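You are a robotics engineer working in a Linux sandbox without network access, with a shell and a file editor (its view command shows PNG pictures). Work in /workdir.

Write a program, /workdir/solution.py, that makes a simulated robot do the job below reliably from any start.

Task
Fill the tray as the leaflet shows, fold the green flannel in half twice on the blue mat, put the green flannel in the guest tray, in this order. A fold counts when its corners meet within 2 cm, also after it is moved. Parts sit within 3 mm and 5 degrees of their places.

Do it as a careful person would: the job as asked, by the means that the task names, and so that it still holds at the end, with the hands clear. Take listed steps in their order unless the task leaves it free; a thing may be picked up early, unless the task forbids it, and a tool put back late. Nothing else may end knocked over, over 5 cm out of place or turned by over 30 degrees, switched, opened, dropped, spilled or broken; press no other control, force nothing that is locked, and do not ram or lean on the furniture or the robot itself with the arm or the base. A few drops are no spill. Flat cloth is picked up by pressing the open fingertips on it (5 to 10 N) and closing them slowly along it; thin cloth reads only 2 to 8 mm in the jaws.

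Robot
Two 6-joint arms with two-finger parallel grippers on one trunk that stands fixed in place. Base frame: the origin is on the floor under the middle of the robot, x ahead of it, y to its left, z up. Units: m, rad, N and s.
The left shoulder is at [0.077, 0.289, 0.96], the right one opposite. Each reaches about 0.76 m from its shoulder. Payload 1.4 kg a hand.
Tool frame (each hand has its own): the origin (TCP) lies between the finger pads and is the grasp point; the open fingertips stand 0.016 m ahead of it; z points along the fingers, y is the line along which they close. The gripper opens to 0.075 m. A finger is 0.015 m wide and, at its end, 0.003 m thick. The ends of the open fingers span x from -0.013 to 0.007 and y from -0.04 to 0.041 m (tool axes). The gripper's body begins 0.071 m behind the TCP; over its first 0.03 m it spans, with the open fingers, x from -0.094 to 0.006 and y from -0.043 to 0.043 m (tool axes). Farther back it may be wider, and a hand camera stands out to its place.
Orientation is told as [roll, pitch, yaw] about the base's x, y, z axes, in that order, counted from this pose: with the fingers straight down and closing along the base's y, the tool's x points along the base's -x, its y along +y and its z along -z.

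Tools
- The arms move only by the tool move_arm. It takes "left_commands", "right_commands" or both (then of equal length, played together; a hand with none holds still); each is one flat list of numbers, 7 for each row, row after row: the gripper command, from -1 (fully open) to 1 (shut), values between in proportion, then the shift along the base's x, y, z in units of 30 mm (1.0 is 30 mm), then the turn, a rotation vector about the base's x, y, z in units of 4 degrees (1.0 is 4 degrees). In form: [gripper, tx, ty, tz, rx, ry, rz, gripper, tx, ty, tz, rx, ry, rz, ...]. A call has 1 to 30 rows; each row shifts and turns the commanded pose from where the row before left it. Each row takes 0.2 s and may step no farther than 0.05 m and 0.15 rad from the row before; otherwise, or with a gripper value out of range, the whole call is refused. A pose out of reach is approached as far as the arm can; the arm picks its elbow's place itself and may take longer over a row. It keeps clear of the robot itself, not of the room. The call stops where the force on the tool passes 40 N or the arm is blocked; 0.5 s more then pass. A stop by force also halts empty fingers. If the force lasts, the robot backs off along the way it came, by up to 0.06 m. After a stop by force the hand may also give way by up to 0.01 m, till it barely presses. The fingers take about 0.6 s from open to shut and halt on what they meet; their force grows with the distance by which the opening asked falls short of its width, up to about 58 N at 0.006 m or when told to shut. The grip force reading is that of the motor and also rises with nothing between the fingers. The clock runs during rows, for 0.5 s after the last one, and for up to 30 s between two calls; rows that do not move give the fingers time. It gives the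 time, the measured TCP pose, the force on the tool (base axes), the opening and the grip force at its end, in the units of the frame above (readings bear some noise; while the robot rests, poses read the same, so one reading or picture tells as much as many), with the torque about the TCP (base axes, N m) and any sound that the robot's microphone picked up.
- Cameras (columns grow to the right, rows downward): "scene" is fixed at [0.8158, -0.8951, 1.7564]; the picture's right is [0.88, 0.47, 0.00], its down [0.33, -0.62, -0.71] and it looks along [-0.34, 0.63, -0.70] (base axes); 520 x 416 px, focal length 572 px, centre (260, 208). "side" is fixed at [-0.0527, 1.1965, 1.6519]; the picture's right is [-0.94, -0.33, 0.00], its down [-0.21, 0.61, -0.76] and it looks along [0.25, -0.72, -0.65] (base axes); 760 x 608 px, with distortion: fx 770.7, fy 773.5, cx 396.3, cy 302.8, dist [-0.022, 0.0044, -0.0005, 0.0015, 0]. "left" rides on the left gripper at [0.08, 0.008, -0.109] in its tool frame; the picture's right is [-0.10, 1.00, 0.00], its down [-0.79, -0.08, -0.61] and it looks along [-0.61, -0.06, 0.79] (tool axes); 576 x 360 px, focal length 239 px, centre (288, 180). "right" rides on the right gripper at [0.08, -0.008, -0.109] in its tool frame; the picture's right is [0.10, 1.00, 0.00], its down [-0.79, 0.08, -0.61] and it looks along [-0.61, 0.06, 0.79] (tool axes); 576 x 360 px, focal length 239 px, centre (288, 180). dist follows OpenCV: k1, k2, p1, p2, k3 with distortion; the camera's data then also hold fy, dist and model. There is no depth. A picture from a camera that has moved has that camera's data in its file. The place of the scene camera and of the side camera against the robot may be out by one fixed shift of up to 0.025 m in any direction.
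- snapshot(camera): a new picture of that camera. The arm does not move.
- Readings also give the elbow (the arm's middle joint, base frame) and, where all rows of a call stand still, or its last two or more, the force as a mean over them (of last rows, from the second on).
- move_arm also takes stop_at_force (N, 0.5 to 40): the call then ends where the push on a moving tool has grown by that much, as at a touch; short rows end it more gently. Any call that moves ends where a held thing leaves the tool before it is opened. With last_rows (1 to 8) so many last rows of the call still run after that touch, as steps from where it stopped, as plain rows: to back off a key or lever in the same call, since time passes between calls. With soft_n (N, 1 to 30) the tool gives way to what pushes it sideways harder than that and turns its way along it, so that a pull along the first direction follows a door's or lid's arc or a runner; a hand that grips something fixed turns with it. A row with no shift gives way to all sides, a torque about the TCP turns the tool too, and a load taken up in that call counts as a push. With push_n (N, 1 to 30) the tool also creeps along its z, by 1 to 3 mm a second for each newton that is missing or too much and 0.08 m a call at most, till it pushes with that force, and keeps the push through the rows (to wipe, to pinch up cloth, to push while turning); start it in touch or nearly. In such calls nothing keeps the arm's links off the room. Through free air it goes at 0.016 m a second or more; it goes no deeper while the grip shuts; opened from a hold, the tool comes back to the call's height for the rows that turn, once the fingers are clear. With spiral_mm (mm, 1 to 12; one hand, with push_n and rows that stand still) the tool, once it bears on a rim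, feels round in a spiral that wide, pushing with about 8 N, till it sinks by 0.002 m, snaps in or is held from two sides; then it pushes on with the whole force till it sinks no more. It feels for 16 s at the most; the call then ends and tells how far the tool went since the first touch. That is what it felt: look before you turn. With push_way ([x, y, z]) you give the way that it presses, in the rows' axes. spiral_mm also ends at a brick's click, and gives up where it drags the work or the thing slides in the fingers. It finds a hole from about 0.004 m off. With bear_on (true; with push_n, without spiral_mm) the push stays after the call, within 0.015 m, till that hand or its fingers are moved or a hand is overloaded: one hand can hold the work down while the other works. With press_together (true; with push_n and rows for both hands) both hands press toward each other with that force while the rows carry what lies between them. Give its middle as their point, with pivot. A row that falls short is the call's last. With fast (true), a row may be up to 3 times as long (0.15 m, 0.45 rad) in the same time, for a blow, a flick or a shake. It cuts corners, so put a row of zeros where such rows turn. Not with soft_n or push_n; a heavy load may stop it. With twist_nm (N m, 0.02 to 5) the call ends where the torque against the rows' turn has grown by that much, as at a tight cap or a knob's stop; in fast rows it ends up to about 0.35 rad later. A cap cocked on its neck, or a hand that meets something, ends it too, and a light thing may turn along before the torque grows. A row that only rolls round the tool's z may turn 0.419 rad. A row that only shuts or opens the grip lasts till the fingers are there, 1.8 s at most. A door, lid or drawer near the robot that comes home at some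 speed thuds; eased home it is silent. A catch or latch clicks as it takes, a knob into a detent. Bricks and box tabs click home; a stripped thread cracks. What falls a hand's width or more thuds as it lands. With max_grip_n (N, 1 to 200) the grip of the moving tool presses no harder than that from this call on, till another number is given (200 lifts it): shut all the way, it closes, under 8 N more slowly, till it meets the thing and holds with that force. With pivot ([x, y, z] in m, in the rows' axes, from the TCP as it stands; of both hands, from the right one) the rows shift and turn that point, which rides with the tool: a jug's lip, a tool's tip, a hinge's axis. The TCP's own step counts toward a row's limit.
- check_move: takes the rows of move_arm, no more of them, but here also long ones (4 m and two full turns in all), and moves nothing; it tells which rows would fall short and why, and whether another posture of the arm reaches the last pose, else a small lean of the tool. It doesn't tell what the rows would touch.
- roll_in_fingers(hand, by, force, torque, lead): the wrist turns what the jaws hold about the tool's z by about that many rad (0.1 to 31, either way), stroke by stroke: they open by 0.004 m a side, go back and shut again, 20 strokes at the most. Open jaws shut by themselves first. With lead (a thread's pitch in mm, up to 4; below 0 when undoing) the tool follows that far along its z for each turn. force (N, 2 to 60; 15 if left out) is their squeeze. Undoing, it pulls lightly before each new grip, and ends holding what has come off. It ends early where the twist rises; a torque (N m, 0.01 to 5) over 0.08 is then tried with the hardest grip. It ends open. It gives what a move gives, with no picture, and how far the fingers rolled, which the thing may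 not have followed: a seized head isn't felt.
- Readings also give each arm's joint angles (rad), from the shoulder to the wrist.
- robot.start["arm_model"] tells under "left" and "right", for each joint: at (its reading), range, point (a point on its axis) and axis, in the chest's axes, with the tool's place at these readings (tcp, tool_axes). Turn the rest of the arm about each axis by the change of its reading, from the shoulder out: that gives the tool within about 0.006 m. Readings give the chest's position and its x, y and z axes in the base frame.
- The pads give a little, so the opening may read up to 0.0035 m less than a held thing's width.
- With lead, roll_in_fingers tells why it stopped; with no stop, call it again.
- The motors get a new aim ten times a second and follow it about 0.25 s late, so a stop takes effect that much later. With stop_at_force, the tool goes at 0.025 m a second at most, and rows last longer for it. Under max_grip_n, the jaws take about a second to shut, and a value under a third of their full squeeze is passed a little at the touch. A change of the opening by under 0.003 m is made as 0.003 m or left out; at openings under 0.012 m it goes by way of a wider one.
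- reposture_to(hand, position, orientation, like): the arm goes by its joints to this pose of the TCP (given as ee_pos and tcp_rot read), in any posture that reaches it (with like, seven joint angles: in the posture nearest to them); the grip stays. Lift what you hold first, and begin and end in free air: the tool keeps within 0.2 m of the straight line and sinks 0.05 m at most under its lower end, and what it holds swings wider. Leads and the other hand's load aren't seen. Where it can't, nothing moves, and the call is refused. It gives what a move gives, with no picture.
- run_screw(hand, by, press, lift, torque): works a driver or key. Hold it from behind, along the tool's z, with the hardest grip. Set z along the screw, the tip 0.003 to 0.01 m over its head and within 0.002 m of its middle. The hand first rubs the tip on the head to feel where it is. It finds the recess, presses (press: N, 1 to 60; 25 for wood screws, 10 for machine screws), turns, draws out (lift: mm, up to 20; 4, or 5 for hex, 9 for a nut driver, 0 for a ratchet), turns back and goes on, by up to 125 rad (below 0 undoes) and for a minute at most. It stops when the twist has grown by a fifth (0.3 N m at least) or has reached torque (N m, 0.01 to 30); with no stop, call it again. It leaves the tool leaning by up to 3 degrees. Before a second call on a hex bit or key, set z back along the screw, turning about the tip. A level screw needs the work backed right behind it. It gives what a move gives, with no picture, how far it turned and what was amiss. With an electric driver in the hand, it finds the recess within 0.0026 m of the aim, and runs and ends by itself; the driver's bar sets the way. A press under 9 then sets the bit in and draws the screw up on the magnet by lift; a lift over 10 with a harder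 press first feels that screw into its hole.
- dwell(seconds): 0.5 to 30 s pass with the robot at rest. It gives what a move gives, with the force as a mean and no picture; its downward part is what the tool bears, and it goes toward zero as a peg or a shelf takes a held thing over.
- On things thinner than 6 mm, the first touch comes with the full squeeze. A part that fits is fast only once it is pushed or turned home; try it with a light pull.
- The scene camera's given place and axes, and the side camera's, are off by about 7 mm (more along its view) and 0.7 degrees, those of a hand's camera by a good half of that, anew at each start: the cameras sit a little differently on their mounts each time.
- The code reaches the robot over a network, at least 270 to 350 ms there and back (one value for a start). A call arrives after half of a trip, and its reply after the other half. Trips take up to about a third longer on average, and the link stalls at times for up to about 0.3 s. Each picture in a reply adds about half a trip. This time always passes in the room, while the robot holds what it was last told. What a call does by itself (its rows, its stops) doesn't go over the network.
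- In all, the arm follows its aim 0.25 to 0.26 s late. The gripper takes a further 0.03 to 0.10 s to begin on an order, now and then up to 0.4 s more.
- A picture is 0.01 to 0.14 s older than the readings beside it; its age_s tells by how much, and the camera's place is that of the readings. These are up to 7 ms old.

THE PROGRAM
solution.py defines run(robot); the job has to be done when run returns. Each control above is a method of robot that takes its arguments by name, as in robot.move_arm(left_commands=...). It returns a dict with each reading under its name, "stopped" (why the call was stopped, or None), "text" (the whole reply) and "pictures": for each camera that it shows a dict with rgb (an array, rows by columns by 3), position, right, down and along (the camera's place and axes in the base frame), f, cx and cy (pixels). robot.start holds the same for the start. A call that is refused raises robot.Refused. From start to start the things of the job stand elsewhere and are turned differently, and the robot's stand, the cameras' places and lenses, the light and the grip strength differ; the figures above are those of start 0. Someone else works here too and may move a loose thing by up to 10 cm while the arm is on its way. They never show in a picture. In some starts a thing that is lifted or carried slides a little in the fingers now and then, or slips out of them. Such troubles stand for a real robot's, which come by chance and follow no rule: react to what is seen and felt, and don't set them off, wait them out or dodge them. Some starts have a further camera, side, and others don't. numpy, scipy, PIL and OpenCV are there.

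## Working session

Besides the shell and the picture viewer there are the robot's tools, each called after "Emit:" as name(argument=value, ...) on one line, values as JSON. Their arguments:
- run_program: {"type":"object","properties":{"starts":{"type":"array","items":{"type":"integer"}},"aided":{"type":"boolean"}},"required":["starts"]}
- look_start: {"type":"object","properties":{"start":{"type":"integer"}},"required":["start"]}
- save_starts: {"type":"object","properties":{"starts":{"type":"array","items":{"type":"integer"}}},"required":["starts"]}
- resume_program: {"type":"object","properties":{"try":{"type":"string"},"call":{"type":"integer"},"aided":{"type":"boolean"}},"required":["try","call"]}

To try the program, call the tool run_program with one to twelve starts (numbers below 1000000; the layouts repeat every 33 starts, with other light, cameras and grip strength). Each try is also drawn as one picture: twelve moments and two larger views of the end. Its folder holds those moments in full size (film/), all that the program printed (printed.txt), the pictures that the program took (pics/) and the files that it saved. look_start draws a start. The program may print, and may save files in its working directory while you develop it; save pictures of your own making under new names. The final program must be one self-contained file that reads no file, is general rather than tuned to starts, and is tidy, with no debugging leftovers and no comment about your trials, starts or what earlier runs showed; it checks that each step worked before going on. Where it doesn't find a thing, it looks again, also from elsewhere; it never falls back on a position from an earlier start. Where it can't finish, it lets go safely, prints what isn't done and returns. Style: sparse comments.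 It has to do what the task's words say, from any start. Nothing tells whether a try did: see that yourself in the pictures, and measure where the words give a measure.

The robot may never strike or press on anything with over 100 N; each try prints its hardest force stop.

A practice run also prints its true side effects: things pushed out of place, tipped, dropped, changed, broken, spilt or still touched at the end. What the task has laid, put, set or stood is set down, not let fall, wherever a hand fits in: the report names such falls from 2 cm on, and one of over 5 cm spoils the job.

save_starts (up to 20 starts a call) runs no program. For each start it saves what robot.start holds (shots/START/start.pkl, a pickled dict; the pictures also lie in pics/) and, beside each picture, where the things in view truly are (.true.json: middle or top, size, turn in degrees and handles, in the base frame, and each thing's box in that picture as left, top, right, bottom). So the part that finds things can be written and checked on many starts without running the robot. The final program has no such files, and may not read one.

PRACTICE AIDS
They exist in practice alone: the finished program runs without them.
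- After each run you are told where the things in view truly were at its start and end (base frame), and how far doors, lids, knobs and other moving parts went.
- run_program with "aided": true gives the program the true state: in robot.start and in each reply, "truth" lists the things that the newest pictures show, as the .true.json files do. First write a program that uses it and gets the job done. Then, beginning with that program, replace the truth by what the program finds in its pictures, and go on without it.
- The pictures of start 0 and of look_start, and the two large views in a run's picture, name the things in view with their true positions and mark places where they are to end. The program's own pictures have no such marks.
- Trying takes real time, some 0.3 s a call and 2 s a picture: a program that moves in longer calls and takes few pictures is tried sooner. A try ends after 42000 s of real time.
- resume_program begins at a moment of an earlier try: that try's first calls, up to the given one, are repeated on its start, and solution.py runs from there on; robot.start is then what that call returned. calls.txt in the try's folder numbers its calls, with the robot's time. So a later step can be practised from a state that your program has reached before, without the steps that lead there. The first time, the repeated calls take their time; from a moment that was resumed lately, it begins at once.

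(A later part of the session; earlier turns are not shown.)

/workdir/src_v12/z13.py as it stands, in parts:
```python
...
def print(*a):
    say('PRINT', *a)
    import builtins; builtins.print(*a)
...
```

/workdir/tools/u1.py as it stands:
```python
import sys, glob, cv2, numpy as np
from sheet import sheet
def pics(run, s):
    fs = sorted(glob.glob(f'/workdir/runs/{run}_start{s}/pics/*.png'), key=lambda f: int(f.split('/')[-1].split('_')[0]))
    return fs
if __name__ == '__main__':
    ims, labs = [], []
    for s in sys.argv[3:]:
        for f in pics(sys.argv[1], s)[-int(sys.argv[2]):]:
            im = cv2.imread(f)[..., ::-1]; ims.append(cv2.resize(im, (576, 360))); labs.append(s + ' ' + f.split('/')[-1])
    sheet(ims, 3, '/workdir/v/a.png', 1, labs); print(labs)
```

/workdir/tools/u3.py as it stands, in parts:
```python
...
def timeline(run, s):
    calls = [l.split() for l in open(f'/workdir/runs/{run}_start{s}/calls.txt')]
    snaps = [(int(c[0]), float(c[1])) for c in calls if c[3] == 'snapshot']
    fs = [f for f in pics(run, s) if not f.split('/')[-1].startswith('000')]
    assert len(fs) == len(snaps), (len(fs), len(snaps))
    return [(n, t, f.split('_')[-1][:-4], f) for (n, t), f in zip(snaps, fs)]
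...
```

```bash
cd /workdir; cat > net/j5.py <<'E'
import pickle, numpy as np, sys
from scipy.special import softmax
norm = lambda x: np.linalg.norm(x, axis=-1)
def load(*names): return [r for f in names for r in pickle.load(open(f'/workdir/net/vol_{f}.pkl','rb'))]
H = np.arange(0.002, 0.064, 0.003)
usual, spread = np.array([0.004, 0.009, 0.022, 0.03]), np.array([0.004, 0.008, 0.016, 0.016])
def draws(r, ex=0.6, n=1500):
    ch = softmax(ex * r['total'].astype(float) - 0.5 * np.minimum(((H[:, None] - usual) / spread) ** 2, 12), axis=(0, 1))
    pts = np.stack(np.broadcast_arrays(r['spots'][:, :1], r['spots'][:, 1:], H), -1).reshape(-1, 3)
    d = np.random.default_rng(0)
    return np.stack([d.choice(pts, n, p=p) for p in ch.reshape(-1, 4).T], 1)
def gaps(X): return norm(X[..., :, None, :2] - X[..., None, :, :2]).max((-1, -2))
if __name__ == '__main__':
    R = load('k2_051','k_052','p_053')
    for r in R:
        D = draws(r); g = gaps(D); M = D.mean(0); t = gaps(r['C'])
        r.update(t=t, p=(g < .02).mean(), med=np.median(g), d=norm(M[1] - M[0]), M=M, p3=(gaps(draws(r, .3)) < .02).mean(), p2=(gaps(draws(r, .2)) < .02).mean())
    for r in sorted(R, key=lambda r: r['t']):
        if r['p'] > .6:
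            A = np.array([r['inward'], [-r['inward'][1], r['inward'][0]]]); o = r['M'][:2, :2].mean(0)
            f = lambda X: ' '.join('%3.0f,%3.0f,%2.0f' % (*(A @ (x[:2] - o) * 1e3), x[2] * 1e3) for x in X)
            print('%-11s %-4s t%4.1f m%4.1f p%.2f %.2f %.2f d%4.1f s%3.0f | %s | %s' % (r['key'], r['kind'][:4], r['t'] * 1e3, r['med'] * 1e3, r['p'], r['p3'], r['p2'], r['d'] * 1e3, r['sides'].min(), f(r['M']), f(r['C'])))
    print(len(R), sum(r['t'] < .02 for r in R))
E
python net/j5.py
```

```text
051:138:0   F2   t 7.6 m 8.7 p1.00 0.81 0.21 d 5.1 s154 |  -2,  1, 3   2, -1, 6  -3,  3,12   3,  4,23 |  -2,  1, 3   1, -4,10  -3,  2,11   4,  3,23
051:138:1   bay  t 9.2 m 9.1 p1.00 0.92 0.32 d 5.4 s157 |   1,  1, 4  -1, -1, 9  -3, -2,14   4,  3,21 |   0,  0, 3  -1, -1, 9  -3, -2,14   4,  3,21
052:169:2   F2   t 9.4 m10.9 p1.00 0.86 0.25 d 5.2 s156 |   0,  0, 3  -0, -0, 9   1,  3,35   9, -2,39 |   0, -1, 3   0, -2, 8   2,  2,36  10, -3,39
051:162:1   mat  t 9.4 m 9.1 p1.00 0.91 0.27 d 3.5 s159 |   1,  0, 5  -1, -0, 8  -5,  1,14   3,  5,20 |   4,  1, 3  -3, -1, 8  -5,  3,15   2,  6,20
051:153:5   F2   t 9.5 m 9.1 p1.00 0.89 0.21 d 5.3 s154 |  -0,  0, 4   0, -0, 9   0, -3,34   6,  4,40 |  -1,  1, 4  -2, -0,11   0, -2,33   7,  4,39
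051:155:10  bay  t10.6 m11.4 p1.00 0.92 0.32 d 6.0 s156 |   2,  1, 4  -2, -1, 8   6,  2,15   9, -0,25 |   5,  5, 3  -2, -1, 9   5,  2,15   8, -0,25
051:157:5   F2   t10.8 m12.0 p1.00 0.91 0.30 d 5.5 s157 |   2, -1, 5  -2,  1, 8   4, -6,19   8,  3,30 |   5, -3, 3  -2,  1, 7   3, -6,19   8,  3,30
052:169:3   bay  t10.8 m11.4 p1.00 0.94 0.40 d 9.9 s158 |   1,  4, 4  -1, -4, 9   2, -3,19   9, -2,26 |   2,  5, 3  -1, -4, 7   3, -2,17  10, -1,26
053:218:0   bay  t11.0 m10.6 p1.00 0.95 0.38 d 9.6 s158 |   1,  3, 5  -1, -3,12   4, -2,20   8,  2,25 |   1,  3, 5  -1, -4, 9   5, -3,20   9,  2,24
052:196:6   F2   t11.7 m10.9 p1.00 0.70 0.13 d 5.4 s156 |  -1,  1, 3   1, -1, 7  -4,  3,39   6,  6,46 |  -2,  2, 3   2, -2, 8  -4,  3,39   8,  5,46
052:166:4   F2   t12.2 m12.1 p1.00 0.93 0.30 d 6.6 s158 |   0, -0, 5  -0,  0,11  -1,  2,16   5,  9,22 |   2, -1, 3  -2, -1, 9  -1,  1,16   6,  9,21
053:231:0   bay  t12.2 m12.8 p1.00 0.89 0.24 d11.5 s158 |   3,  4, 3  -3, -4, 8  -4, -1,13   4,  5,20 |   3,  5, 3  -4, -5, 8  -4, -1,14   4,  5,20
052:196:7   bay  t12.7 m12.7 p1.00 0.92 0.30 d 2.6 s159 |   1,  1, 6  -1, -1, 8   2, -4,17  11,  0,27 |   4,  1, 3  -1,  0, 9   2, -5,18  11,  0,28
052:166:5   bay  t12.8 m12.7 p1.00 0.89 0.25 d 8.7 s156 |  -0,  4, 3   0, -4, 5  -2, -7,12   1,  3,19 |  -0,  5, 3  -2, -8, 8  -2, -7,13   2,  2,19
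051:157:0   F2   t13.0 m12.9 p1.00 0.86 0.21 d 7.2 s155 |   0, -3, 4  -0,  3, 8  -8,  6,30   2,  8,38 |   0, -4, 4  -1,  2, 8  -8,  6,31   2,  7,37
053:227:0   bay  t13.0 m12.8 p1.00 0.94 0.30 d10.6 s155 |   3,  4, 3  -3, -4, 8  -1, -8,16   3, -4,23 |   2,  4, 3  -3, -4, 8  -1, -9,16   3, -4,23
052:177:1   bay  t13.0 m13.5 p1.00 0.91 0.33 d 4.7 s156 |   1, -0, 4  -1,  0, 9  -4,  2,15   4, 11,22 |   0, -1, 3   0, -1, 9  -5,  1,16   4, 11,22
052:170:11  bay  t13.2 m15.0 p0.99 0.74 0.21 d 4.2 s152 |  -0,  1, 4   0, -1, 8   1,-11,15  11, -1,30 |  -2, 13, 3   3,  7, 8   0,  0,13   8, 11,30
052:176:0   F2   t13.3 m13.8 p1.00 0.84 0.26 d 8.5 s156 |   1,  1, 3  -1, -1,11  -5, -0,19   6,  7,27 |   1,  1, 3   5, -2, 9  -5, -1,20   6,  6,27
052:196:0   F2   t13.5 m15.3 p0.97 0.40 0.04 d 7.8 s153 |   3, -1, 4  -3,  1, 8   5, 13,26   4,  5,31 |   3, -1, 4  -4,  1, 8   3, 13,29   3,  6,31
052:196:8   bay  t13.5 m12.9 p1.00 0.92 0.29 d 6.5 s158 |   2,  2, 5  -2, -2, 9   1, -5,16  11, -0,26 |   4,  3, 3  -3, -1, 8   1, -5,16  11, -0,26
053:224:0   bay  t13.6 m14.2 p1.00 0.89 0.30 d13.4 s158 |   1,  6, 4  -1, -6, 9  -1, -7,16   4, -6,22 |   1,  7, 3  -2, -7, 8  -1, -6,14   3, -6,22
051:151:0   F2   t13.6 m14.2 p1.00 0.86 0.23 d 3.3 s153 |   1,  0, 5  -1, -0, 8  -6, 11,11   7,  9,23 |   1,  0, 3  -2, -1, 9  -7, 11,10   7,  9,23
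053:200:0   bay  t13.9 m14.2 p1.00 0.90 0.35 d 7.5 s157 |   1,  3, 4  -1, -3, 8   2, -3,22  12,  2,25 |   1,  3, 3  -1, -4, 7   2, -4,23  12,  1,25
052:176:2   bay  t14.0 m14.2 p0.98 0.57 0.07 d 6.4 s157 |   1,  2, 5  -1, -2,10  -6, -5,16   3,  6,23 |   2,  1, 3   2,  3, 9  -6, -5,17   4,  5,23
051:155:9   F2   t14.0 m12.4 p1.00 0.84 0.27 d 1.5 s156 |   1, -0, 5  -1,  0, 4   7, -4,19   9, -7,28 |  11, -9, 3   1, -0, 3   7, -4,17   9, -7,28
052:183:12  bay  t14.1 m15.1 p0.99 0.83 0.27 d 6.7 s156 |   1,  2, 3  -1, -2, 9   1,-11,15  12, -2,29 |   2,  2, 3  -1, -3, 9   0,-11,16  12, -3,29
051:149:13  mat  t14.1 m16.8 p0.95 0.69 0.20 d 2.8 s145 |  -0,  0, 4   0, -0, 7  -6,  3,11   8, -5,31 |   3, -3, 3  -4,  1, 4  -4,  4,10   7, -5,31
051:153:6   bay  t14.1 m13.6 p1.00 0.91 0.28 d 8.5 s156 |   2,  3, 3  -2, -3, 8  -4, -5,15   6,  3,21 |   2,  3, 3  -3, -5,10  -5, -5,16   7,  4,21
051:142:4   bay  t14.1 m13.8 p0.99 0.89 0.34 d 4.4 s156 |   1, -1, 4  -1,  1, 8   4,  1,15  12,  1,27 |   1, -2, 3  -2, -0, 9   3,  1,15  13, -0,28
053:215:0   bay  t14.6 m14.8 p0.99 0.86 0.33 d10.7 s157 |   0,  5, 4  -0, -5, 9   4, -9,19   2,  3,24 |  -2,  5, 3  -2, -4,11   4, -9,19   1,  3,25
051:153:2   F2   t14.6 m15.0 p1.00 0.85 0.25 d 6.8 s153 |   0,  3, 4  -0, -3, 8  -0,  1,15   7, 10,30 |  -0,  3, 3  -0, -3, 9  -0, -0,15   7, 10,30
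052:196:14  F2   t14.6 m15.1 p1.00 0.88 0.22 d 6.8 s155 |   1,  3, 4  -1, -3, 6  -9, 10,27  -1,  5,41 |   3,  4, 3  -2, -3, 6  -9, 10,27  -1,  5,42
053:230:0   bay  t15.0 m15.4 p0.99 0.84 0.23 d 3.6 s157 |  -1, -0, 3   1,  0, 6  -7,  7,13   2, 14,19 |  -1,  0, 3   1, -1, 9  -7,  7,13   3, 14,19
052:165:1   bay  t15.1 m13.6 p1.00 0.92 0.26 d 9.5 s157 |   3,  3, 3  -3, -3, 8  -0,  4,15   5,  8,21 |   3,  4, 3  -3, -4, 8  -1,  4,14   6,  8,20
052:183:11  mat  t15.3 m15.7 p0.98 0.81 0.23 d 6.8 s157 |   2,  2, 4  -2, -2, 8   0,-10,16  12, -1,30 |   2,  3, 3  -2, -3, 8   0,-10,16  13, -2,30
052:183:0   F2   t15.7 m15.9 p0.99 0.74 0.17 d 6.5 s148 |   2, -1, 4  -2,  1, 8   7, 13,12  10,  3,34 |   1, -4, 3  -1,  2, 5   6, 11,11  11,  2,33
052:185:6   bay  t15.8 m12.9 p1.00 0.93 0.33 d 3.9 s156 |   1, -0, 6  -1,  0,10  -4, -6,14   3,-11,20 |   5,  3, 3  -2,  1, 9  -5, -6,14   2,-12,20
052:196:1   bay  t15.8 m16.5 p0.97 0.78 0.24 d 3.4 s155 |   1,  0, 5  -1, -0, 8  10, 10,15  12,  7,22 |   3,  3, 3  -2, -1, 9  10,  9,17  13,  6,23
052:196:9   bay  t15.8 m15.9 p0.99 0.83 0.24 d 6.6 s159 |   2,  2, 5  -2, -2, 7   1, -3,16  13,  1,26 |   7,  6, 3  -3, -2, 7   0, -3,16  13,  0,27
052:185:12  F2   t16.0 m18.0 p0.95 0.63 0.14 d14.8 s157 |  -2,  5, 3   2, -5,12   0,-11,23  10, -7,25 |  -3,  5, 3   1, -5,15  -0,-11,23   8, -6,26
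052:173:2   bay  t16.0 m16.5 p0.94 0.75 0.23 d 9.0 s158 |   0,  4, 4  -0, -4, 9  -3, -9,16   9,  2,30 |  -0,  3, 3  -2, -4, 9  -4,-10,16   8,  0,31
052:185:5   F2   t16.1 m17.1 p0.94 0.38 0.03 d 6.8 s156 |   0,  0, 4  -0, -0,10 -10,  1,36  -0,-13,32 |  -0,  0, 3  -0, -1, 9 -10,  0,36  -0,-13,32
053:221:0   bay  t16.2 m16.2 p0.99 0.83 0.23 d 3.3 s161 |   0,  0, 4  -0, -0, 7  -3,-15,14   3, -1,23 |   0, -1, 3  -2, -0, 9  -4,-15,14   2, -0,24
051:162:15  F2   t16.3 m17.0 p0.96 0.77 0.22 d 6.0 s159 |   2, -1, 5  -2,  1, 8  -3,  2,17   3, 15,26 |   1, -1, 5  -4,  3,11  -4,  3,18   2, 15,27
051:142:3   mat  t16.4 m15.0 p0.98 0.83 0.26 d 5.8 s153 |   1,  1, 3  -1, -1, 9   4,  1,18  14,  1,40 |   1, -0, 3  -2, -1, 9   4,  2,18  15,  1,40
052:196:15  bay  t16.6 m18.1 p0.81 0.59 0.16 d 4.4 s154 |   1, -1, 4  -1,  1, 7  -5, 15,13   1, 16,25 |   1, -1, 3  -2,  1, 8  -5, 15,12   0, 16,25
052:165:0   F2   t16.6 m15.4 p0.99 0.50 0.11 d 7.5 s153 |   1,  3, 4  -1, -3, 8   4, -3,30   4, 11,41 |   1,  3, 3  -2, -4, 8   5, -4,31   4, 11,41
053:212:0   bay  t16.8 m12.0 p1.00 0.89 0.27 d 7.4 s152 |   2,  2, 3  -2, -2, 8  -5, -6,10   2, -2,17 |   1,  3, 3  10,  1, 8  -5, -6, 9   2, -2,17
051:155:3   F2   t17.0 m16.2 p0.96 0.68 0.17 d 7.0 s156 |   1, -2, 3  -1,  2, 9 -10,  5,24  -3, 13,27 |   3, -4, 3  -2,  1, 7 -10,  4,25  -2, 12,27
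052:173:0   F2   t17.0 m18.3 p0.76 0.48 0.08 d16.9 s155 |  -6,  6, 3   6, -6, 7  -9,  2,29   7,  5,47 |  -6,  6, 3   6, -6, 8  -9,  2,30   7,  4,48
051:149:14  bay  t17.1 m18.2 p0.80 0.55 0.15 d 3.2 s141 |   1,  1, 6  -1, -1, 9  -2, -4,10  14, -9,32 |   8, -3, 3   0,  0, 5  -1, -4, 9  13,-10,32
052:196:10  bay  t17.2 m16.8 p0.95 0.79 0.22 d10.4 s159 |   4,  3, 4  -4, -3, 7   2, -5,16  12, -0,26 |   6,  6, 3  -5, -3, 7   1, -5,16  12, -0,26
051:164:1   mat  t17.5 m18.1 p0.80 0.37 0.03 d 9.0 s154 |   2,  3, 4  -2, -3, 8   3, -8,15  12,-11,26 |   3,  3, 3  -1, -4, 8   4, -9,14  12,-12,27
051:164:2   bay  t17.5 m15.9 p1.00 0.87 0.29 d 8.9 s158 |   1,  4, 4  -1, -4, 8   4,-10,15  10,-10,26 |   1,  4, 3  -1, -3, 8   5,-11,14  10,-10,27
051:146:0   F2   t17.5 m17.5 p0.89 0.68 0.20 d 4.3 s155 |   0, -1, 5  -0,  1, 9  -9,  3,15   6,  9,23 |   3, -3, 3  -3,  2, 7 -10,  2,15   7,  9,23
051:149:0   F2   t17.5 m18.3 p0.76 0.63 0.21 d 4.0 s154 |   2, -0, 6  -2,  0, 8   5,  4,20  16,  5,27 |   8, -2, 3  -2,  1, 7   5,  4,20  15,  5,27
052:176:1   bay  t17.5 m17.1 p0.93 0.67 0.20 d 6.8 s161 |   1, -1, 6  -1,  1,12  -6,  3,15   7, 13,22 |   2, -4, 3   6, -1, 9  -6,  3,15   7, 13,22
051:146:1   bay  t18.0 m18.0 p0.90 0.71 0.25 d 5.2 s157 |   1,  1, 4  -1, -1, 8  -4, -5,14   9,  7,23 |   1,  2, 3  -3, -2, 8  -3, -5,14  10,  7,22
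052:196:11  bay  t18.0 m18.3 p0.82 0.66 0.19 d 5.6 s158 |   2,  1, 5  -2, -1, 7   5, -3,17  15,  2,26 |   9,  8, 3  -3, -2, 7   5, -4,16  15,  2,26
051:157:6   bay  t18.0 m 9.5 p1.00 0.93 0.29 d 3.4 s138 |  -0,  1, 5   0, -1, 9  -1, -4,14   7,  1,18 |  13,-12, 3   0,  0, 4  -1, -4,13   7,  1,18
052:177:0   F2   t18.0 m16.8 p0.97 0.80 0.23 d 9.4 s156 |   2, -3, 4  -2,  3,10  -4,  7,20   6, 13,27 |   2, -4, 5  -2,  3,10  -4,  7,20   6, 13,27
052:173:1   mat  t18.1 m16.8 p0.94 0.76 0.25 d 2.9 s156 |   1,  0, 5  -1, -0, 7  -5, -3,17   7,  8,31 |   3,  2, 3  -1, -1, 8  -6, -3,17   9,  8,31
051:135:2   bay  t18.1 m18.1 p0.83 0.68 0.19 d 5.6 s157 |   1,  1, 3  -1, -1, 8  -4,-13,12  11, -2,25 |   1,  2, 3  -2, -1, 8  -4,-13,12  10, -2,25
052:166:1   mat  t18.4 m19.0 p0.70 0.42 0.09 d 4.2 s152 |  -1, -2, 5   1,  2, 8  -6, 16,11  10,  8,24 |  -2, -2, 5   1,  4,10  -7, 16,12   9,  8,25
052:183:4   F2   t18.6 m17.5 p0.95 0.79 0.23 d 8.8 s159 |   3, -2, 5  -3,  2,11   5, -0,17   6, 14,27 |   4, -3, 5  -3,  2,11   5, -0,16   6, 15,26
052:196:12  bay  t18.6 m18.3 p0.75 0.59 0.20 d 8.8 s159 |   4,  2, 4  -4, -2, 7   4, -5,16  15,  0,25 |   7,  5, 3  -4, -3, 7   4, -4,16  14, -0,25
051:151:1   bay  t18.8 m18.1 p0.90 0.67 0.20 d 7.2 s156 |  -1, -3, 4   1,  3, 8  -7, 14,13   3, 13,21 |  -0, -3, 3   0,  3,10  -7, 14,12   4, 14,20
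052:196:2   bay  t18.8 m18.1 p0.77 0.62 0.21 d 6.7 s156 |   2,  1, 4  -2, -1, 8  11,  7,17  14,  6,22 |   2, -0, 3  -3, -1, 9  11,  7,16  14,  5,22
051:135:1   mat  t19.0 m18.2 p0.81 0.68 0.19 d 5.0 s154 |   0,  0, 4  -0, -0, 9  -6,-10,13   9,  2,24 |  -0, -0, 3  -2, -0, 9  -6,-10,12   8,  3,24
052:192:10  mat  t19.3 m18.8 p0.80 0.59 0.38 d 2.7 s150 |   0, -0, 7  -0,  0, 9  -9,  7, 4   3, -7,23 |   8, -2, 3   3, -4, 8  -9,  6, 4   3, -8,23
051:162:8   F2   t19.3 m19.0 p0.73 0.55 0.15 d 4.0 s162 |  -0,  1, 4   0, -1, 7  -6, -5,17   1, 12,26 |  -0,  0, 3  -1, -2, 8  -6, -5,18   2, 12,25
053:203:0   bay  t20.2 m14.8 p0.99 0.76 0.20 d 3.2 s156 |   1,  1, 4  -1, -1, 6  -4,  1,11  -1, 13,19 |   1,  0, 3   7, 17, 8  -4,  0,11  -1, 13,20
051:160:3   bay  t22.0 m 9.5 p0.99 0.82 0.30 d 9.9 s151 |   1,  1, 6  -1, -1,15  -2, -4,21   1,  2,26 |  15, 12, 3   2, -1, 3  -1, -3,22   2,  2,26
053:209:0   bay  t23.3 m15.2 p0.99 0.76 0.25 d 3.8 s155 |   0, -0, 5  -0,  0, 9  -0,  2,14   8, 12,20 |  11,-12, 4   1, -0, 3   2,  2,13  10, 11,19
051:160:2   mat  t25.0 m19.1 p0.75 0.55 0.13 d 1.1 s138 |  -0, -0, 5   0,  0, 4  -9,  9,13   0, 18,22 |  15,  5, 3  -1, -0, 3 -10,  9,14   1, 19,21
052:170:3   bay  t34.2 m13.4 p0.99 0.53 0.12 d 3.6 s140 |   1,  0, 6  -1, -0, 8  -1, -1, 9   8, -7,33 |  -1, -2, 3  -3, -1, 9  24,-22,21   7, -6,34
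052:170:0   F2   t35.1 m17.5 p0.67 0.32 0.08 d11.2 s154 |  -3,  3, 4   3, -3,10   7, -6,23  -1, 12,35 |  -3,  3, 3   3, -6, 8  21,-15,18  -2, 12,35
052:170:2   mat  t37.0 m16.6 p0.99 0.68 0.12 d 4.3 s146 |   0,  1, 4  -0, -1, 8  -1, -2, 9  10,-11,22 |   1,  2, 3  -1, -2, 8  27,-25,14  10,-11,22
052:170:1   mat  t37.2 m15.1 p1.00 0.80 0.19 d 5.7 s144 |   1, -0, 3  -1,  0, 9  -1,  1, 9  11, -7,18 |   0, -1, 3  -1,  1, 8  28,-22,15  10, -8,19
052:183:10  F2   t39.1 m15.1 p0.73 0.57 0.14 d 7.5 s159 |  -1,  2, 3   1, -2,10  -6,  3,18   5, 10,31 |  -2,  1, 3  23,-23, 9  -7,  3,18   5, 11,31
052:170:6   F2   t41.6 m18.1 p0.85 0.43 0.08 d 9.1 s144 |   2, -4, 4  -2,  4, 6  -6,  8, 4   8, -2,32 |   2, -6, 3  18,-25, 8  -6,  9, 3   8, -2,33
176 78
```

```bash
cd /workdir/net; cat > j6.py <<'E'
from j5 import *
for names in (('k2_051','k_052','p_053'), ('h1_051','h1_052','h1_053'), ('a_051','a_052','a_053'), ('k_053','k2_053')):
    R = load(*names); T = []
    for r in R:
        D = draws(r); g = gaps(D); M = D.mean(0); t = gaps(r['C'])
        E = M[:, :2] - r['C'][:, :2]; E = E - np.median(E, 0)
        T.append((t * 1e3, (g < .02).mean(), np.median(g) * 1e3, norm(M[1] - M[0]) * 1e3, norm(M[2] - M[0]) * 1e3, norm(M[2] - M[1]) * 1e3, M[0, 2] * 1e3, r['sides'].min(), norm(E).max() * 1e3, r['kind'] == 'bay', norm(M[3] - M[2]) * 1e3))
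    t, p, med, d01, d02, d12, z0, s, e, bay, d23 = np.array(T).T; bay = bay > 0
    keys = np.array([r['key'] for r in R]); base = p > np.where(bay, .9, .8)
    print(names)
    for name, rule in dict(none=base, now=base & (d01 > 3) & (z0 < 5.3) & (s > 144), d4=base & (d01 > 4) & (z0 < 5.3) & (s > 144), d02=base & (d01 > 3) & (d02 > 10) & (z0 < 5.3) & (s > 144),
                           d02b=base & (d01 > 3) & (d02 > 10.5) & (z0 < 5.3) & (s > 144), d02c=base & (d01 > 3) & (d02 > 11) & (z0 < 5.3) & (s > 144), both=base & (d01 > 4) & (d02 > 10) & (z0 < 5.3) & (s > 144),
                           s153=base & (d01 > 3) & (d02 > 10) & (z0 < 5.3) & (s > np.where(bay, 153, 144))).items():
        print('  %-5s' % name, 'bay ok %d bad %d hidden %d | mat ok %d bad %d hidden %d' % tuple(x.sum() for k in (bay, ~bay) for x in (rule & k & (t < 20), rule & k & (t >= 20), rule & k & (e > 8))), keys[rule & (t >= 20)].tolist(), keys[rule & bay & (e > 8) & (t < 20)].tolist())
    del R
E
python j6.py | cut -c1-260
```

```text
('k2_051', 'k_052', 'p_053')
  none  bay ok 30 bad 4 hidden 6 | mat ok 29 bad 3 hidden 4 ['051:160:3', '052:170:1', '052:170:2', '052:170:3', '052:170:6', '053:203:0', '053:209:0'] ['051:157:6', '053:212:0']
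  now   bay ok 25 bad 2 hidden 3 | mat ok 23 bad 3 hidden 3 ['052:170:1', '052:170:2', '052:170:6', '053:203:0', '053:209:0'] ['053:212:0']
  d4    bay ok 22 bad 0 hidden 1 | mat ok 22 bad 3 hidden 3 ['052:170:1', '052:170:2', '052:170:6'] ['053:212:0']
  d02   bay ok 25 bad 0 hidden 1 | mat ok 22 bad 1 hidden 1 ['052:170:6'] ['053:212:0']
  d02b  bay ok 25 bad 0 hidden 1 | mat ok 22 bad 1 hidden 1 ['052:170:6'] ['053:212:0']
  d02c  bay ok 25 bad 0 hidden 1 | mat ok 22 bad 1 hidden 1 ['052:170:6'] ['053:212:0']
  both  bay ok 22 bad 0 hidden 1 | mat ok 21 bad 1 hidden 1 ['052:170:6'] ['053:212:0']
  s153  bay ok 23 bad 0 hidden 0 | mat ok 22 bad 1 hidden 1 ['052:170:6'] []
('h1_051', 'h1_052', 'h1_053')
  none  bay ok 32 bad 4 hidden 9 | mat ok 28 bad 3 hidden 4 ['051:160:3', '052:170:1', '052:170:2', '052:170:3', '052:170:6', '053:203:0', '053:209:0'] ['051:157:6', '052:166:5', '052:196:9', '052:196:10', '053:212:0']
  now   bay ok 22 bad 1 hidden 3 | mat ok 22 bad 3 hidden 3 ['052:170:1', '052:170:2', '052:170:6', '053:203:0'] ['052:166:5', '053:212:0']
  d4    bay ok 19 bad 0 hidden 2 | mat ok 21 bad 3 hidden 3 ['052:170:1', '052:170:2', '052:170:6'] ['052:166:5', '053:212:0']
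  d02   bay ok 22 bad 0 hidden 2 | mat ok 20 bad 1 hidden 1 ['052:170:6'] ['052:166:5', '053:212:0']
  d02b  bay ok 22 bad 0 hidden 2 | mat ok 20 bad 1 hidden 1 ['052:170:6'] ['052:166:5', '053:212:0']
  d02c  bay ok 22 bad 0 hidden 2 | mat ok 20 bad 1 hidden 1 ['052:170:6'] ['052:166:5', '053:212:0']
  both  bay ok 19 bad 0 hidden 2 | mat ok 20 bad 1 hidden 1 ['052:170:6'] ['052:166:5', '053:212:0']
  s153  bay ok 20 bad 0 hidden 1 | mat ok 20 bad 1 hidden 1 ['052:170:6'] ['052:166:5']
('a_051', 'a_052', 'a_053')
  none  bay ok 32 bad 3 hidden 8 | mat ok 30 bad 5 hidden 6 ['051:160:2', '051:160:3', '052:170:1', '052:170:2', '052:170:6', '052:183:10', '053:203:0', '053:209:0'] ['051:157:6', '052:196:9', '052:196:10', '053:212:0', '053:231:0']
  now   bay ok 19 bad 1 hidden 2 | mat ok 26 bad 4 hidden 5 ['052:170:1', '052:170:2', '052:170:6', '052:183:10', '053:203:0'] ['053:212:0']
  d4    bay ok 19 bad 0 hidden 1 | mat ok 23 bad 4 hidden 4 ['052:170:1', '052:170:2', '052:170:6', '052:183:10'] ['053:212:0']
  d02   bay ok 18 bad 0 hidden 1 | mat ok 25 bad 2 hidden 3 ['052:170:6', '052:183:10'] ['053:212:0']
  d02b  bay ok 18 bad 0 hidden 1 | mat ok 24 bad 2 hidden 3 ['052:170:6', '052:183:10'] ['053:212:0']
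  d02c  bay ok 17 bad 0 hidden 1 | mat ok 23 bad 2 hidden 3 ['052:170:6', '052:183:10'] ['053:212:0']
  both  bay ok 18 bad 0 hidden 1 | mat ok 22 bad 2 hidden 2 ['052:170:6', '052:183:10'] ['053:212:0']
  s153  bay ok 16 bad 0 hidden 0 | mat ok 25 bad 2 hidden 3 ['052:170:6', '052:183:10'] []
('k_053', 'k2_053')
  none  bay ok 18 bad 4 hidden 6 | mat ok 0 bad 0 hidden 0 ['053:203:0', '053:209:0', '053:203:0', '053:209:0'] ['053:212:0', '053:212:0']
  now   bay ok 16 bad 3 hidden 5 | mat ok 0 bad 0 hidden 0 ['053:203:0', '053:209:0', '053:203:0'] ['053:212:0', '053:212:0']
  d4    bay ok 12 bad 0 hidden 2 | mat ok 0 bad 0 hidden 0 [] ['053:212:0', '053:212:0']
  d02   bay ok 16 bad 0 hidden 2 | mat ok 0 bad 0 hidden 0 [] ['053:212:0', '053:212:0']
  d02b  bay ok 16 bad 0 hidden 2 | mat ok 0 bad 0 hidden 0 [] ['053:212:0', '053:212:0']
  d02c  bay ok 16 bad 0 hidden 2 | mat ok 0 bad 0 hidden 0 [] ['053:212:0', '053:212:0']
  both  bay ok 12 bad 0 hidden 2 | mat ok 0 bad 0 hidden 0 [] ['053:212:0', '053:212:0']
  s153  bay ok 14 bad 0 hidden 0 | mat ok 0 bad 0 hidden 0 [] []
```

```bash
cd /workdir; cat > tools/w1.py <<'E'
import glob, re
for d in sorted(glob.glob('/workdir/runs/05[12]_start*')):
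    out = []
    for l in open(d + '/say.txt'):
        m = re.match(r'\[\d+ (\d+)s\] (picked top|picked|corner taken|near taken|end taken)', l)
        if m:
            w = re.findall(r'([lr]) \d \(\S+\) w([\d.]+)', l); k = m.group(2)
            if k == 'corner taken': w = [x for x in w if x[0] == 'r']
            if k.startswith('picked'): w = [x for x in w if x[0] == 'l']
            out.append({'picked top': 'T', 'picked': 'p', 'corner taken': 'c', 'near taken': 'N', 'end taken': 'E'}[k] + '/'.join(x[1] for x in w))
    print(d[-12:], ' '.join(out)[:420])
E
python tools/w1.py; grep -n "def jaws" -A8 src/rig.py
```

```text
051_start135 p6.8 c6.8 p4.2 N6.1/3.8 E7.6
051_start138 p6.8 c4.7 p4.7 N2.9/5.0 E7.6
051_start142 p6.1 p7.8 T8.3 p5.4 c6.1 p4.2 N4.2/6.4 E7.5 T8.8 p7.0 c6.7 p5.1 N6.2/4.5 E8.6
051_start146 p6.5 c4.7 p3.2 N5.8/3.6 E7.6
051_start149 p2.7 p4.6 c3.8 p3.4 N3.4/4.2 E10.3 T4.2 c4.2 p3.8 p4.9 c4.2 p3.4 p4.2 c3.4 p3.4 N4.9/4.2 E6.8
051_start151 p6.8 c6.4 p4.4 N6.6/3.7 E7.7
051_start153 p6.9 c4.1 p3.9 N6.0/5.5 E8.7 T11.5 p3.5 c3.2 p4.6 N4.6/3.9 E10.6 T p8.3 p3.5 c5.3 p3.9 N4.4/4.4 E6.2 E7.1
051_start155 p6.2 c3.9 p3.4 N5.9/4.5 E9.0 T4.5 c7.3 p7.8 p3.9 c5.3 p3.9 p3.9 c6.2 p4.2 N3.9/3.9 E7.3 T5.0 c3.9 p3.9 N3.9/3.6 E7.0
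051_start157 p7.8 c4.9 p5.4 N5.7/5.4 E7.8 T8.1 p8.4 T10.8 p8.4 T10.0 p10.0 T10.8 p7.0 p3.5 c3.8 p6.5 N6.5/5.7 E7.3 T10.8 p13.2 T16.2 p10.5 T7.8 p3.8 c6.7 p7.0 N3.5/3.5 E7.3
051_start160 p5.5 p8.3 T8.4 p7.8 T6.2 p3.8 c8.5 p9.0 T5.9 p8.5 c7.1 p6.0 N4.1/3.6 E8.5
051_start162 p6.6 c7.7 p6.6 c5.6 p8.4 N7.0/5.9 p5.9 c3.5 p6.3 N6.6/7.7 p4.6 c5.9 p3.2 N3.8/5.9 E6.6 E8.8 T4.9 p7.7 T8.4 p3.2 c7.0 p6.3 p5.3 c4.9 p3.5 N2.8/5.3 E7.3 T8.4 p6.6 c6.6 p7.7 p3.2 c4.2 p5.9 N5.6/3.5 E7.3
051_start164 p4.0 c3.8 p3.8 N4.9/5.2 E6.7 E7.9
052_start165 p7.7 c4.8 p4.1 N3.6/5.0 E6.0 E6.7
052_start166 p3.4 c5.3 p3.9 N4.5/5.3 E10.4 T5.3 c3.9 p5.0 N5.6/3.4 E8.1
052_start169 p6.2 p6.6 c5.0 p4.2 N5.0/4.0 E7.4 T3.2 c5.0 p7.0 p3.5 c3.7 p8.0 p2.9 c5.3 p T10.1 p2.9 c3.0 p4.0 N3.8/3.7 E7.7
052_start170 p7.5 c8.1 p8.1 T8.7 p3.5 p7.5 T5.8 c6.4 p2.6 p3.2 c3.8 p5.5 N6.4/5.2 E7.5 T8.1 p5.5 c6.7 p5.2 p6.4 c5.2 p7.5 N5.5/6.7 E9.3 T8.1 p8.4 T7.2 p6.1 c4.9 p6.4 p8.4 p5.8 c3.5 p3.8 p7.5 c3.2 p4.3 p7.0 c3.2 p6.7 p7.8 c3.5 p6.4 p6.1 N5.2/2.9 E8.7 T p7.0 p5.8 c2.9 p7.0 p6.1 p4.3 c2.6 p2.9 p7.5 c2.3 p6.7 p6.7 c8.1 p7.5 T12.5 p6.7 c5.8 p3.8 p5.5 N6.4/4.3 E7.8
052_start173 p3.4 c3.9 p3.4 p4.2 c3.9 p2.6 p3.9 p1.6 c6.0 p3.4 p6.2 p6.5 p6.5 p3.4 c3.6 p3.4 N6.5/3.9 E7.5
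052_start176 p6.8 c6.8 p4.9 N4.9/2.1 E7.3
052_start177 p6.2 c7.0 p5.5 p7.7 c3.6 p4.3 N3.8/5.5 E8.6
052_start180 
052_start183 p6.8 c4.6 p4.4 N4.9/4.9 E7.9 T3.6 c4.6 p5.0 p3.4 c3.4 p6.2 N3.8/4.0 E7.8 T5.2 c4.0 p3.5 N3.8/3.8 E8.0
052_start185 p6.4 c4.8 p3.5 N3.8/4.8 N6.1/3.8 E8.0 T5.4 c2.6 p2.9 N5.1/4.2 E5.8 E7.0 T2.6 c4.5 p6.1 N3.8/3.5 E6.4 E8.6 T2.9 c5.1 p4.2 N5.1/4.2 N5.1/3.8 E7.0 T6.4 p3.8 c3.8 p3.2 p5.1 c4.8 p4.8 p3.8 c8.0 p7.0 c5.4 p4.8 N3.8/3.8 E9.0 T8.6 p4.2 c6.1 p3.8 p4.5 p6.4 c6.7 p6.1 p3.2 c4.2 p5.8 N5.4/4.2 N3.8/4.5 T5.1 c5.1 p3.5
052_start192 p5.3 c6.6 p3.2 N4.6/3.5 E7.3 T9.8 p10.1 T10.9 p6.6 c5.6 p6.6 N6.3/5.9 N5.6/3.5 E7.0 T8.8 p6.3 c5.9 p4.2 N6.6/5.3 E6.6 E8.0 T8.8 p7.3 T10.9 p T6.6 p5.6 c7.3 p9.1 T4.2 p6.3 N7.3/5.9 N4.6/6.3 E8.0 T3.5 c5.3 p6.3 N6.3/5.3 E8.8
052_start196 p6.1 c5.8 p3.5 N4.1/6.1 E7.0 T5.5 c5.8 p2.9 N5.8/4.1 E7.8 T5.8 c6.4 p3.8 N6.1/5.8 E7.0
305:    def jaws(self, arm, opening, rows=1, **options):
306-        widths = np.linspace(arm.opening, opening, rows + 1)[1:]
307-        return self.send({arm.hand: [arm.aim] * rows}, {arm.hand: 1 - 2 * widths / JAW}, **options)
308-
309-    def picture(self, camera):
310-        view = View(self.robot.snapshot(camera=camera)['pictures'][camera])
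311-        view.camera = camera
312-        if camera in self.arms:
313-            arm = self.arms[camera]
```

```bash
cd /workdir; ls runs/053_start206 | head; sed -n 400,420p runs/053_start206/calls.txt | cut -c1-200; cat tools/u3.py | head -40; cat tools/u6.py | head -30; cat src/z13.py src/q0.py | head -120
```

```text
calls.txt
film
film.png
pics
printed.txt
solution.py
400 754.1 s move_arm
401 755.6 s move_arm
402 756.0 s snapshot
403 757.9 s move_arm
404 759.4 s move_arm
405 760.9 s move_arm
406 762.4 s move_arm
407 763.8 s move_arm
408 765.3 s move_arm
409 766.8 s move_arm
410 768.3 s move_arm
411 769.9 s move_arm
412 771.3 s move_arm
413 772.8 s move_arm
414 774.1 s move_arm
415 776.1 s move_arm
416 778.9 s move_arm
417 779.3 s snapshot
418 783.4 s move_arm
419 783.8 s snapshot
420 789.1 s move_arm
from u1 import *
import json
def timeline(run, s):
    calls = [l.split() for l in open(f'/workdir/runs/{run}_start{s}/calls.txt')]
    snaps = [(int(c[0]), float(c[1])) for c in calls if c[3] == 'snapshot']
    fs = [f for f in pics(run, s) if not f.split('/')[-1].startswith('000')]
    assert len(fs) == len(snaps), (len(fs), len(snaps))
    return [(n, t, f.split('_')[-1][:-4], f) for (n, t), f in zip(snaps, fs)]
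if __name__ == '__main__':
    for s in sys.argv[1:]:
        try: T = timeline('053', s)
        except AssertionError as e: print(s, e); continue
        ev = []
        for a, b in zip(T, T[1:]):
            if b[0] == a[0] + 1 and a[1] > 600 and a[2] != b[2]: ev.append(('N' if a[2] == 'left' else 'L') + '%.0f' % a[1])
        print(s, *ev)
from env import *
use('kin', 'cam')
E = pickle.load(open('/workdir/net/ends_053.pkl', 'rb')); ims = []; labs = []
for st in sys.argv[1:]:
    e = E[st]; inward = unit(e['quad'][2] - e['quad'][0]); target = at(e['quad'][0] + .008 * inward, .762)
    for o in e['views']:
        v = object.__new__(View); v.pose = o['pose']; v.focal = o['focal']; v.centre = o['centre']
        eye = v.pose[0]; z = unit(target - eye); x = unit(cross(z, UP + .3 * at(inward, 0))); axes = np.array([x, cross(z, x)]); N = 440; px = .1 / N
        uv = v.project(target + (np.dstack(np.meshgrid(np.arange(N), np.arange(N))) - N / 2) @ axes * px).astype(np.float32)
        im = cv2.remap(o['rgb'], uv, None, cv2.INTER_CUBIC); im = (255 * (im / 255) ** .7).astype(np.uint8)
        for c, col in zip(e['C'], ((255, 0, 0), (255, 255, 0), (0, 0, 255), (255, 0, 255))):
            p = (c - eye) @ axes.T / ((c - eye) @ z) * norm(target - eye) / px + N / 2; cv2.circle(im, tuple(p.round().astype(int)), 3, col, 1)
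        ims.append(im); labs.append('%s %.2f %.2f' % (st, np.arccos(-z[2]), norm(target - eye)))
sheet(ims, 4, '/workdir/v/a.png', 1, labs)

_bearings = get_bearings
def get_bearings(rig):
    for t in rig.robot.start.get('truth') or []:
        if t['name'] == 'blue mat': DEV['tray'] = np.array(t.get('top', t.get('centre'))) - [0.025, 0.425, 0]
    _bearings(rig)
    DEV.setdefault('tray', at(rig.world.tray[:2], 0))
    say('world', rig.world.tray, rig.world.mat, DEV.get('tray'))
def layer_ids():
    held = [a for a in DEV['log'] if a[0] == 'down'][-1]
    T, T2 = (norm(held[2] - tip_of(held[3][h][0])).argmin() for h in ('right', 'left'))
    return [(2 * T - T2) % 4, T, (2 * T2 - T) % 4, T2]
def tray_state(rig):
    t = true_of('guest tray')
    return t and mm(np.array(t['centre'])[:2] - DEV['tray'][:2]) + '%.1f' % t['yaw']
_note = note
def note(tag, f, *a):
    try:
        if tag == 'TROUBLE' or tag == 'trouble' and len(a) > 1 and not isinstance(a[1], Trouble):
            say('WHERE', ' '.join('%s:%d' % (t.name, t.lineno) for t in traceback.extract_tb(a[-1].__traceback__)[1:8]), repr(a[-1]))
            a = a[:-1] + (repr(a[-1]),)
        if tag != 'judged': return _note(tag, f, *a)
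        rig, (q, views, draws, plain) = f.rig, a; bay = f.in_bay(q.mean(0)); gaps = norm(draws[:, :, None] - draws[:, None]).max((1, 2)); m = np.median(draws, 0)
        centre = carry(flat_pose(rig.world.tray), at(BAY, 0))[:2] if bay else np.maximum(f.station + [0.1, 0.12], [0.4, 0])
        kind = 'F2' if DEV.get('last') == 'down2' else 'bay' if bay else 'mat'
        out = ['STATE', kind, plain, 'P%.2f est %s' % ((gaps < MEET).mean(), mm(float(np.median(gaps)))), mm(m[[1, 3, 2]] - m[0])]
        if flannel():
            ids = layer_ids(); c = corners(rig)[ids]
            out += ['true', mm(norm(c[:, None, :2] - c[:, :2]).max()), mm(c[1:, :2] - c[0, :2]), 'z' + mm(c[:, 2] - TABLE)]
            say('peek', 'BAY' if bay else 'F2', *[v.n for v in views], 'ids', *ids)
            _note('state', f, 'F2' if kind == 'F2' else 'HOP ' + kind, q, ids)
        say(*out, 'quad', mm(q - centre), 'v', len(views), 'tray', tray_state(rig))
    except Exception:
        say('NOTE FAILED', traceback.format_exc())
    finally:
        if tag in ('down2', 'over bay'): DEV['last'] = tag
def print(*a):
    say('PRINT', *a)
    import builtins; builtins.print(*a)
_job = run
def run(robot):
    _job(robot)
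TIME_LIMIT = 5000

TN = dict(zip(['green bottle','orange bottle','pink bottle','toothpaste','dish','soap','pot','candle','lid'],['green mini bottle','orange mini bottle','pink mini bottle','mini toothpaste','teal dish','lilac soap','china pot','red votive candle','bamboo lid']))
def tenth(a): return '(' + ','.join('%.1f' % (x * 1000) for x in a[:3]) + ('|' + ','.join('%.1f' % np.degrees(x) for x in a[3:]) if len(a) > 3 else '') + ')'
def error_of(rig, part, pose):
    t = true_of(TN[part.name])
    if not t: return '?'
    tray = true_of('guest tray'); DEV['tray_now'] = tray or DEV.get('tray_now')
    m = DEV['tray_now']['centre'] if DEV['tray_now'] else DEV['tray']
    c = rz(rig.world.tray[2]) @ (np.array(t['centre']) - at(m, 0)) + at(rig.world.tray, 0)
    out = 'err' + mm(carry(pose, part.shape.middle) - c)
    if not part.shape.is_round: out += '%.0f' % np.degrees(wrap(bearing(pose[1][:, 0]) - np.radians(t['yaw']) - rig.world.tray[2], np.pi))
    return out + (' tilt%s/%.0f' % (t['tilt'], np.degrees(tilt_of(pose))) if t.get('tilt') or tilt_of(pose) > .02 else '') + (' at' + mm(np.array(t['centre']) - at(m, TABLE + part.shape.height / 2)) if DEV.pop('at', 0) else '')
def show(f, part, a):
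    if isinstance(a, Fit): return 'm%.2f c%.2f s%.1f ' % (a.met, a.colour, a.seen) + error_of(f.rig, part, a.pose)
    if isinstance(a, list): return '[' + '; '.join('%.2f ' % b.met + tenth(gap(b.pose, part.pose)) for b in a) + ']'
    if isinstance(a, Move): return '%s grip%d lean%.1f merit%.2f %s' % (a.arm.hand, part.grips.index(a.grip), a.lean, a.merit, 'seat' if a.seats else 'stop')
    if isinstance(a, np.ndarray): return tenth(a)
    return '%.1f' % (a * 1000) if isinstance(a, float) else str(a)
cloth_note = note
def note(tag, f, *a):
    if not isinstance(f, Filler): return cloth_note(tag, f, *a)
    if tag == 'refit' and a[1].seen == 0: return
    if tag == 'check': DEV['at'] = 1
    if tag == 'next': save_rig(f.rig, (DEV['tray'], f))
    say(tag, a[0].name, *[show(f, a[0], b) for b in a[1:]])
```

```bash
cd /workdir/tools; cat runs 2>/dev/null; cat ../runs/053_start206/printed.txt | cut -c1-60; cat > w2.py <<'E'
from u3 import *
for s in sys.argv[2:]:
    T = timeline(sys.argv[1], s); out = []
    for a, b in zip(T, T[1:]):
        if a[1] > 600:
            out.append(('\n[%.0f]' % a[1] if len(out) % 20 == 0 else '') + '%s%d' % (a[2][0].upper(), b[0] - a[0] - 1))
    print(s, *out)
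E
python w2.py 053 206; python u3.py 206; cat u4.py
```

```text
Flannel: a corner is doubled; trying again.
Flannel: a corner is doubled; trying again.
Flannel: no corner of the flannel came free; trying again.
Flannel: a corner is doubled; trying again.
Flannel: no corner of the flannel came free; trying again.
Flannel: no corner of the flannel came free; trying again.
Flannel: the lower half does not lie flat; trying again.
Flannel: no corner of the flannel came free; trying again.
Flannel: no corner of the flannel came free; trying again.
Flannel: the lower half does not lie flat; trying again.
Flannel: the lower half does not lie flat; trying again.
Flannel: no corner of the flannel came free; trying again.
Flannel: the flannel does not come to lie open; trying again
Not done: the flannel is not folded; the flannel is not in t
206 
[602]R18 R1 R2 R1 R2 R2 R2 R3 R1 R1 R3 R15 R1 R2 R2 R2 R3 R1 R1 R3 
[756]R14 R1 R2 L1 L2 L1 L3 L1 L1 L8 R1 R14 L1 L1 L12 L1 L1 L13 R4 R4 
[1067]R12 R14 L1 L1 L12 L1 L1 L7 L0 R9 R0 L4 R0 L7 L1 L1 L7 R6 L1 L2 
[1403]R1 R1 R1 R12 L1 L2 R1 R1 R1 R2 L1 L1 L8 R18 R11 R14 L1 L1 L12 L1 
[1717]L1 L7 L0 R9 R0 L7 L1 L1 L7 R6 L1 L2 R1 R1 R1 R12 L1 L2 R1 R1 
[1956]R1 R2 L1 L1 L8 R18 R14 L1 L1 L12 L1 L1 L7 L0 R15 L1 L1 L2 L0 R15 
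[2316]L1 L1 L8 R26 R18 R18 R18 R5 L1 L1 L8 R28 R11 R14 L1 L1 L12 L1 L1 L7 
[2970]L0 R15 L1 L1 L2 L0 R9 R0 L7 L1 L1 L7 R6 L1 L2 R1 R1 R1 R12 L1 
[3222]L2 R1 R1 R1 R2 L1 L1 L8 R18 R18 R11 R1 R18 R1 R5 L1 L1 L8 R18 R11 
[3750]R18 R18 R1 R5 L1 L1 L8 R14 L1 L1 L12 L1 L1 L7 L0 R9 R0 L1 R0 L4 
[4125]R0 L1 R0 L11 L1 L1 L8 R1 R4 R14 L1 L1 L12 L1 L1 L13 R4 R14 L1 L1 
[4483]L12 L1 L1 L13 R26 R11 R14 L1 L1 L12 L1 L1 L13 R4 R26 R1 R11 R4 R14 L1 
[5100]L1 L12 L1 L1 L13 R26 R18 R18 R18 R1 R5 L1 L1 L8 R1 R18 R1 R11 R26 R11 
[5794]R4 R4 R6 L1 L1 L8 R14 L1 L1 L12 L1 L1 L7 L0 R9 R0 L1 R0 L4 R0 
[6103]L1 R0 L11 L1 L1 L8 R26 R11 R14 L1 L1 L12 L1 L1 L14 L1 L1 L8 R26 R11 
[6665]R4 R14 L1 L1 L12 L1 L1 L13 R14 L1 L1 L12 L1 L1 L7 L0 R9 R0 L1 R0 
[7015]L4 R0 L1 R0 L12 L1 L1 L8 R18 R1 R18 R1 R11 R1 R11 R14 L1 L1 L12 L1 
[7446]L1 L13 R18 R1 R19 R1 R20 R11 R1 R15 L1 L1 L8 R1 R26 R1 R11 R4 R26 R1 
[8111]R11 R1 R14 L1 L1 L19 L1 L1 L6 L1 L1 L1 L8 R4 R26 R11 R26 R11 R14 L1 
[8680]L1 L12 L1 L1 L13 R26 R11 R19 R14 L1 L1 L12 L1 L1
206 N1256 L1293 L1308 N1752 L1785 N2183 N2256 N2970 N3044 L3080 N4070 L4107 L4110 L4125 L4128 N6046 L6083 L6087 L6102 L6105 N6979 L7011 L7014 L7029 L7033
from u3 import *
# u4.py start cols scale lo-hi lo-hi ...
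T = timeline('053', sys.argv[1]); ims, labs = [], []
for r in sys.argv[4:]:
    cam = r[0] if r[0] in 'lr' else None
    lo, hi = map(float, r.lstrip('lr').split('-'))
    for n, t, c, f in T:
        if lo <= t <= hi and cam in (None, c[0]): ims.append(cv2.resize(cv2.imread(f)[..., ::-1], (576, 360))); labs.append('%s %.0f' % (c[0], t))
sheet(ims, int(sys.argv[2]), '/workdir/v/a.png', float(sys.argv[3]), labs); print(len(ims))
```

```bash
cd /workdir/tools; cat > w3.py <<'E'
from u3 import *
for s in sys.argv[2:]:
    T = timeline(sys.argv[1], s); out = []
    t0 = next(b[1] for a, b, c in zip(T, T[1:], T[2:]) if a[1] > 400 and a[2] == b[2] == 'left' and c[2] == 'right' and c[0] - b[0] - 1 in (8, 9) and b[0] - a[0] == 2 and c[1] - b[1] > 25)
    for a, b in zip(T, T[1:]):
        n = b[0] - a[0] - 1
        if a[1] > t0 and a[2] == 'right':
            if b[2] == 'right' and n >= 11: out.append('.' if n < 14 else 'p' if n == 18 else 'c' if n < 22 else 'B')
            elif b[2] == 'right' and n == 4: out.append('r')
            elif b[2] == 'left' and n == 14: out.append('+')
            elif b[2] == 'left' and n == 6: out.append('F(%.0f) ' % a[1])
    print(s, '%.0f' % t0, ''.join(out))
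E
python w3.py 053 200 203 206 209 212 215 218 221 224 227 230 231; python u4.py 206 5 0.62 r2330-2800 r5130-5500 r7440-7800
```

```text
200 884 +F(1128) p.+F(1549) .p.+F(2010) 
203 1193 +F(1471) r+F(1920) 
206 832 +rr.+F(1359) p.+F(1847) p+BpppB.+F(3132) pp.pp.pp+r+r+B.+rB.r+Bpppp.B.rrF(5841) +B.+B.r++pp..+pcc.B.rB.+rB.B.+B.c+
209 996 .rF(1310) rrc++F(2096) 
212 941 +F(1212) r+B.+F(2086) 
215 973 .+F(1306) ..pp.+F(2074) ....+.+F(2856) 
218 786 rF(1070) p.F(1572) .+++++cp.c++F(3147) ++F(3600) .++p.+F(4463) .+F(4859) +F(5372) 
221 1160 +F(1430) .+B.F(2144) .p.+++F(3102) 
224 836 +F(1092) ++F(1709) 
227 863 ++F(1268) .pp.+F(2147) ++++F(2948) +pp.++++F(4057) pp.+F(4734) F(5162) c.++F(6206) +pp.+F(6791) 
230 947 +F(1200) pp.++++..+F(2503) +F(2937) c.++F(3618) r+F(4089) 
231 928 +F(1162) +
21
```

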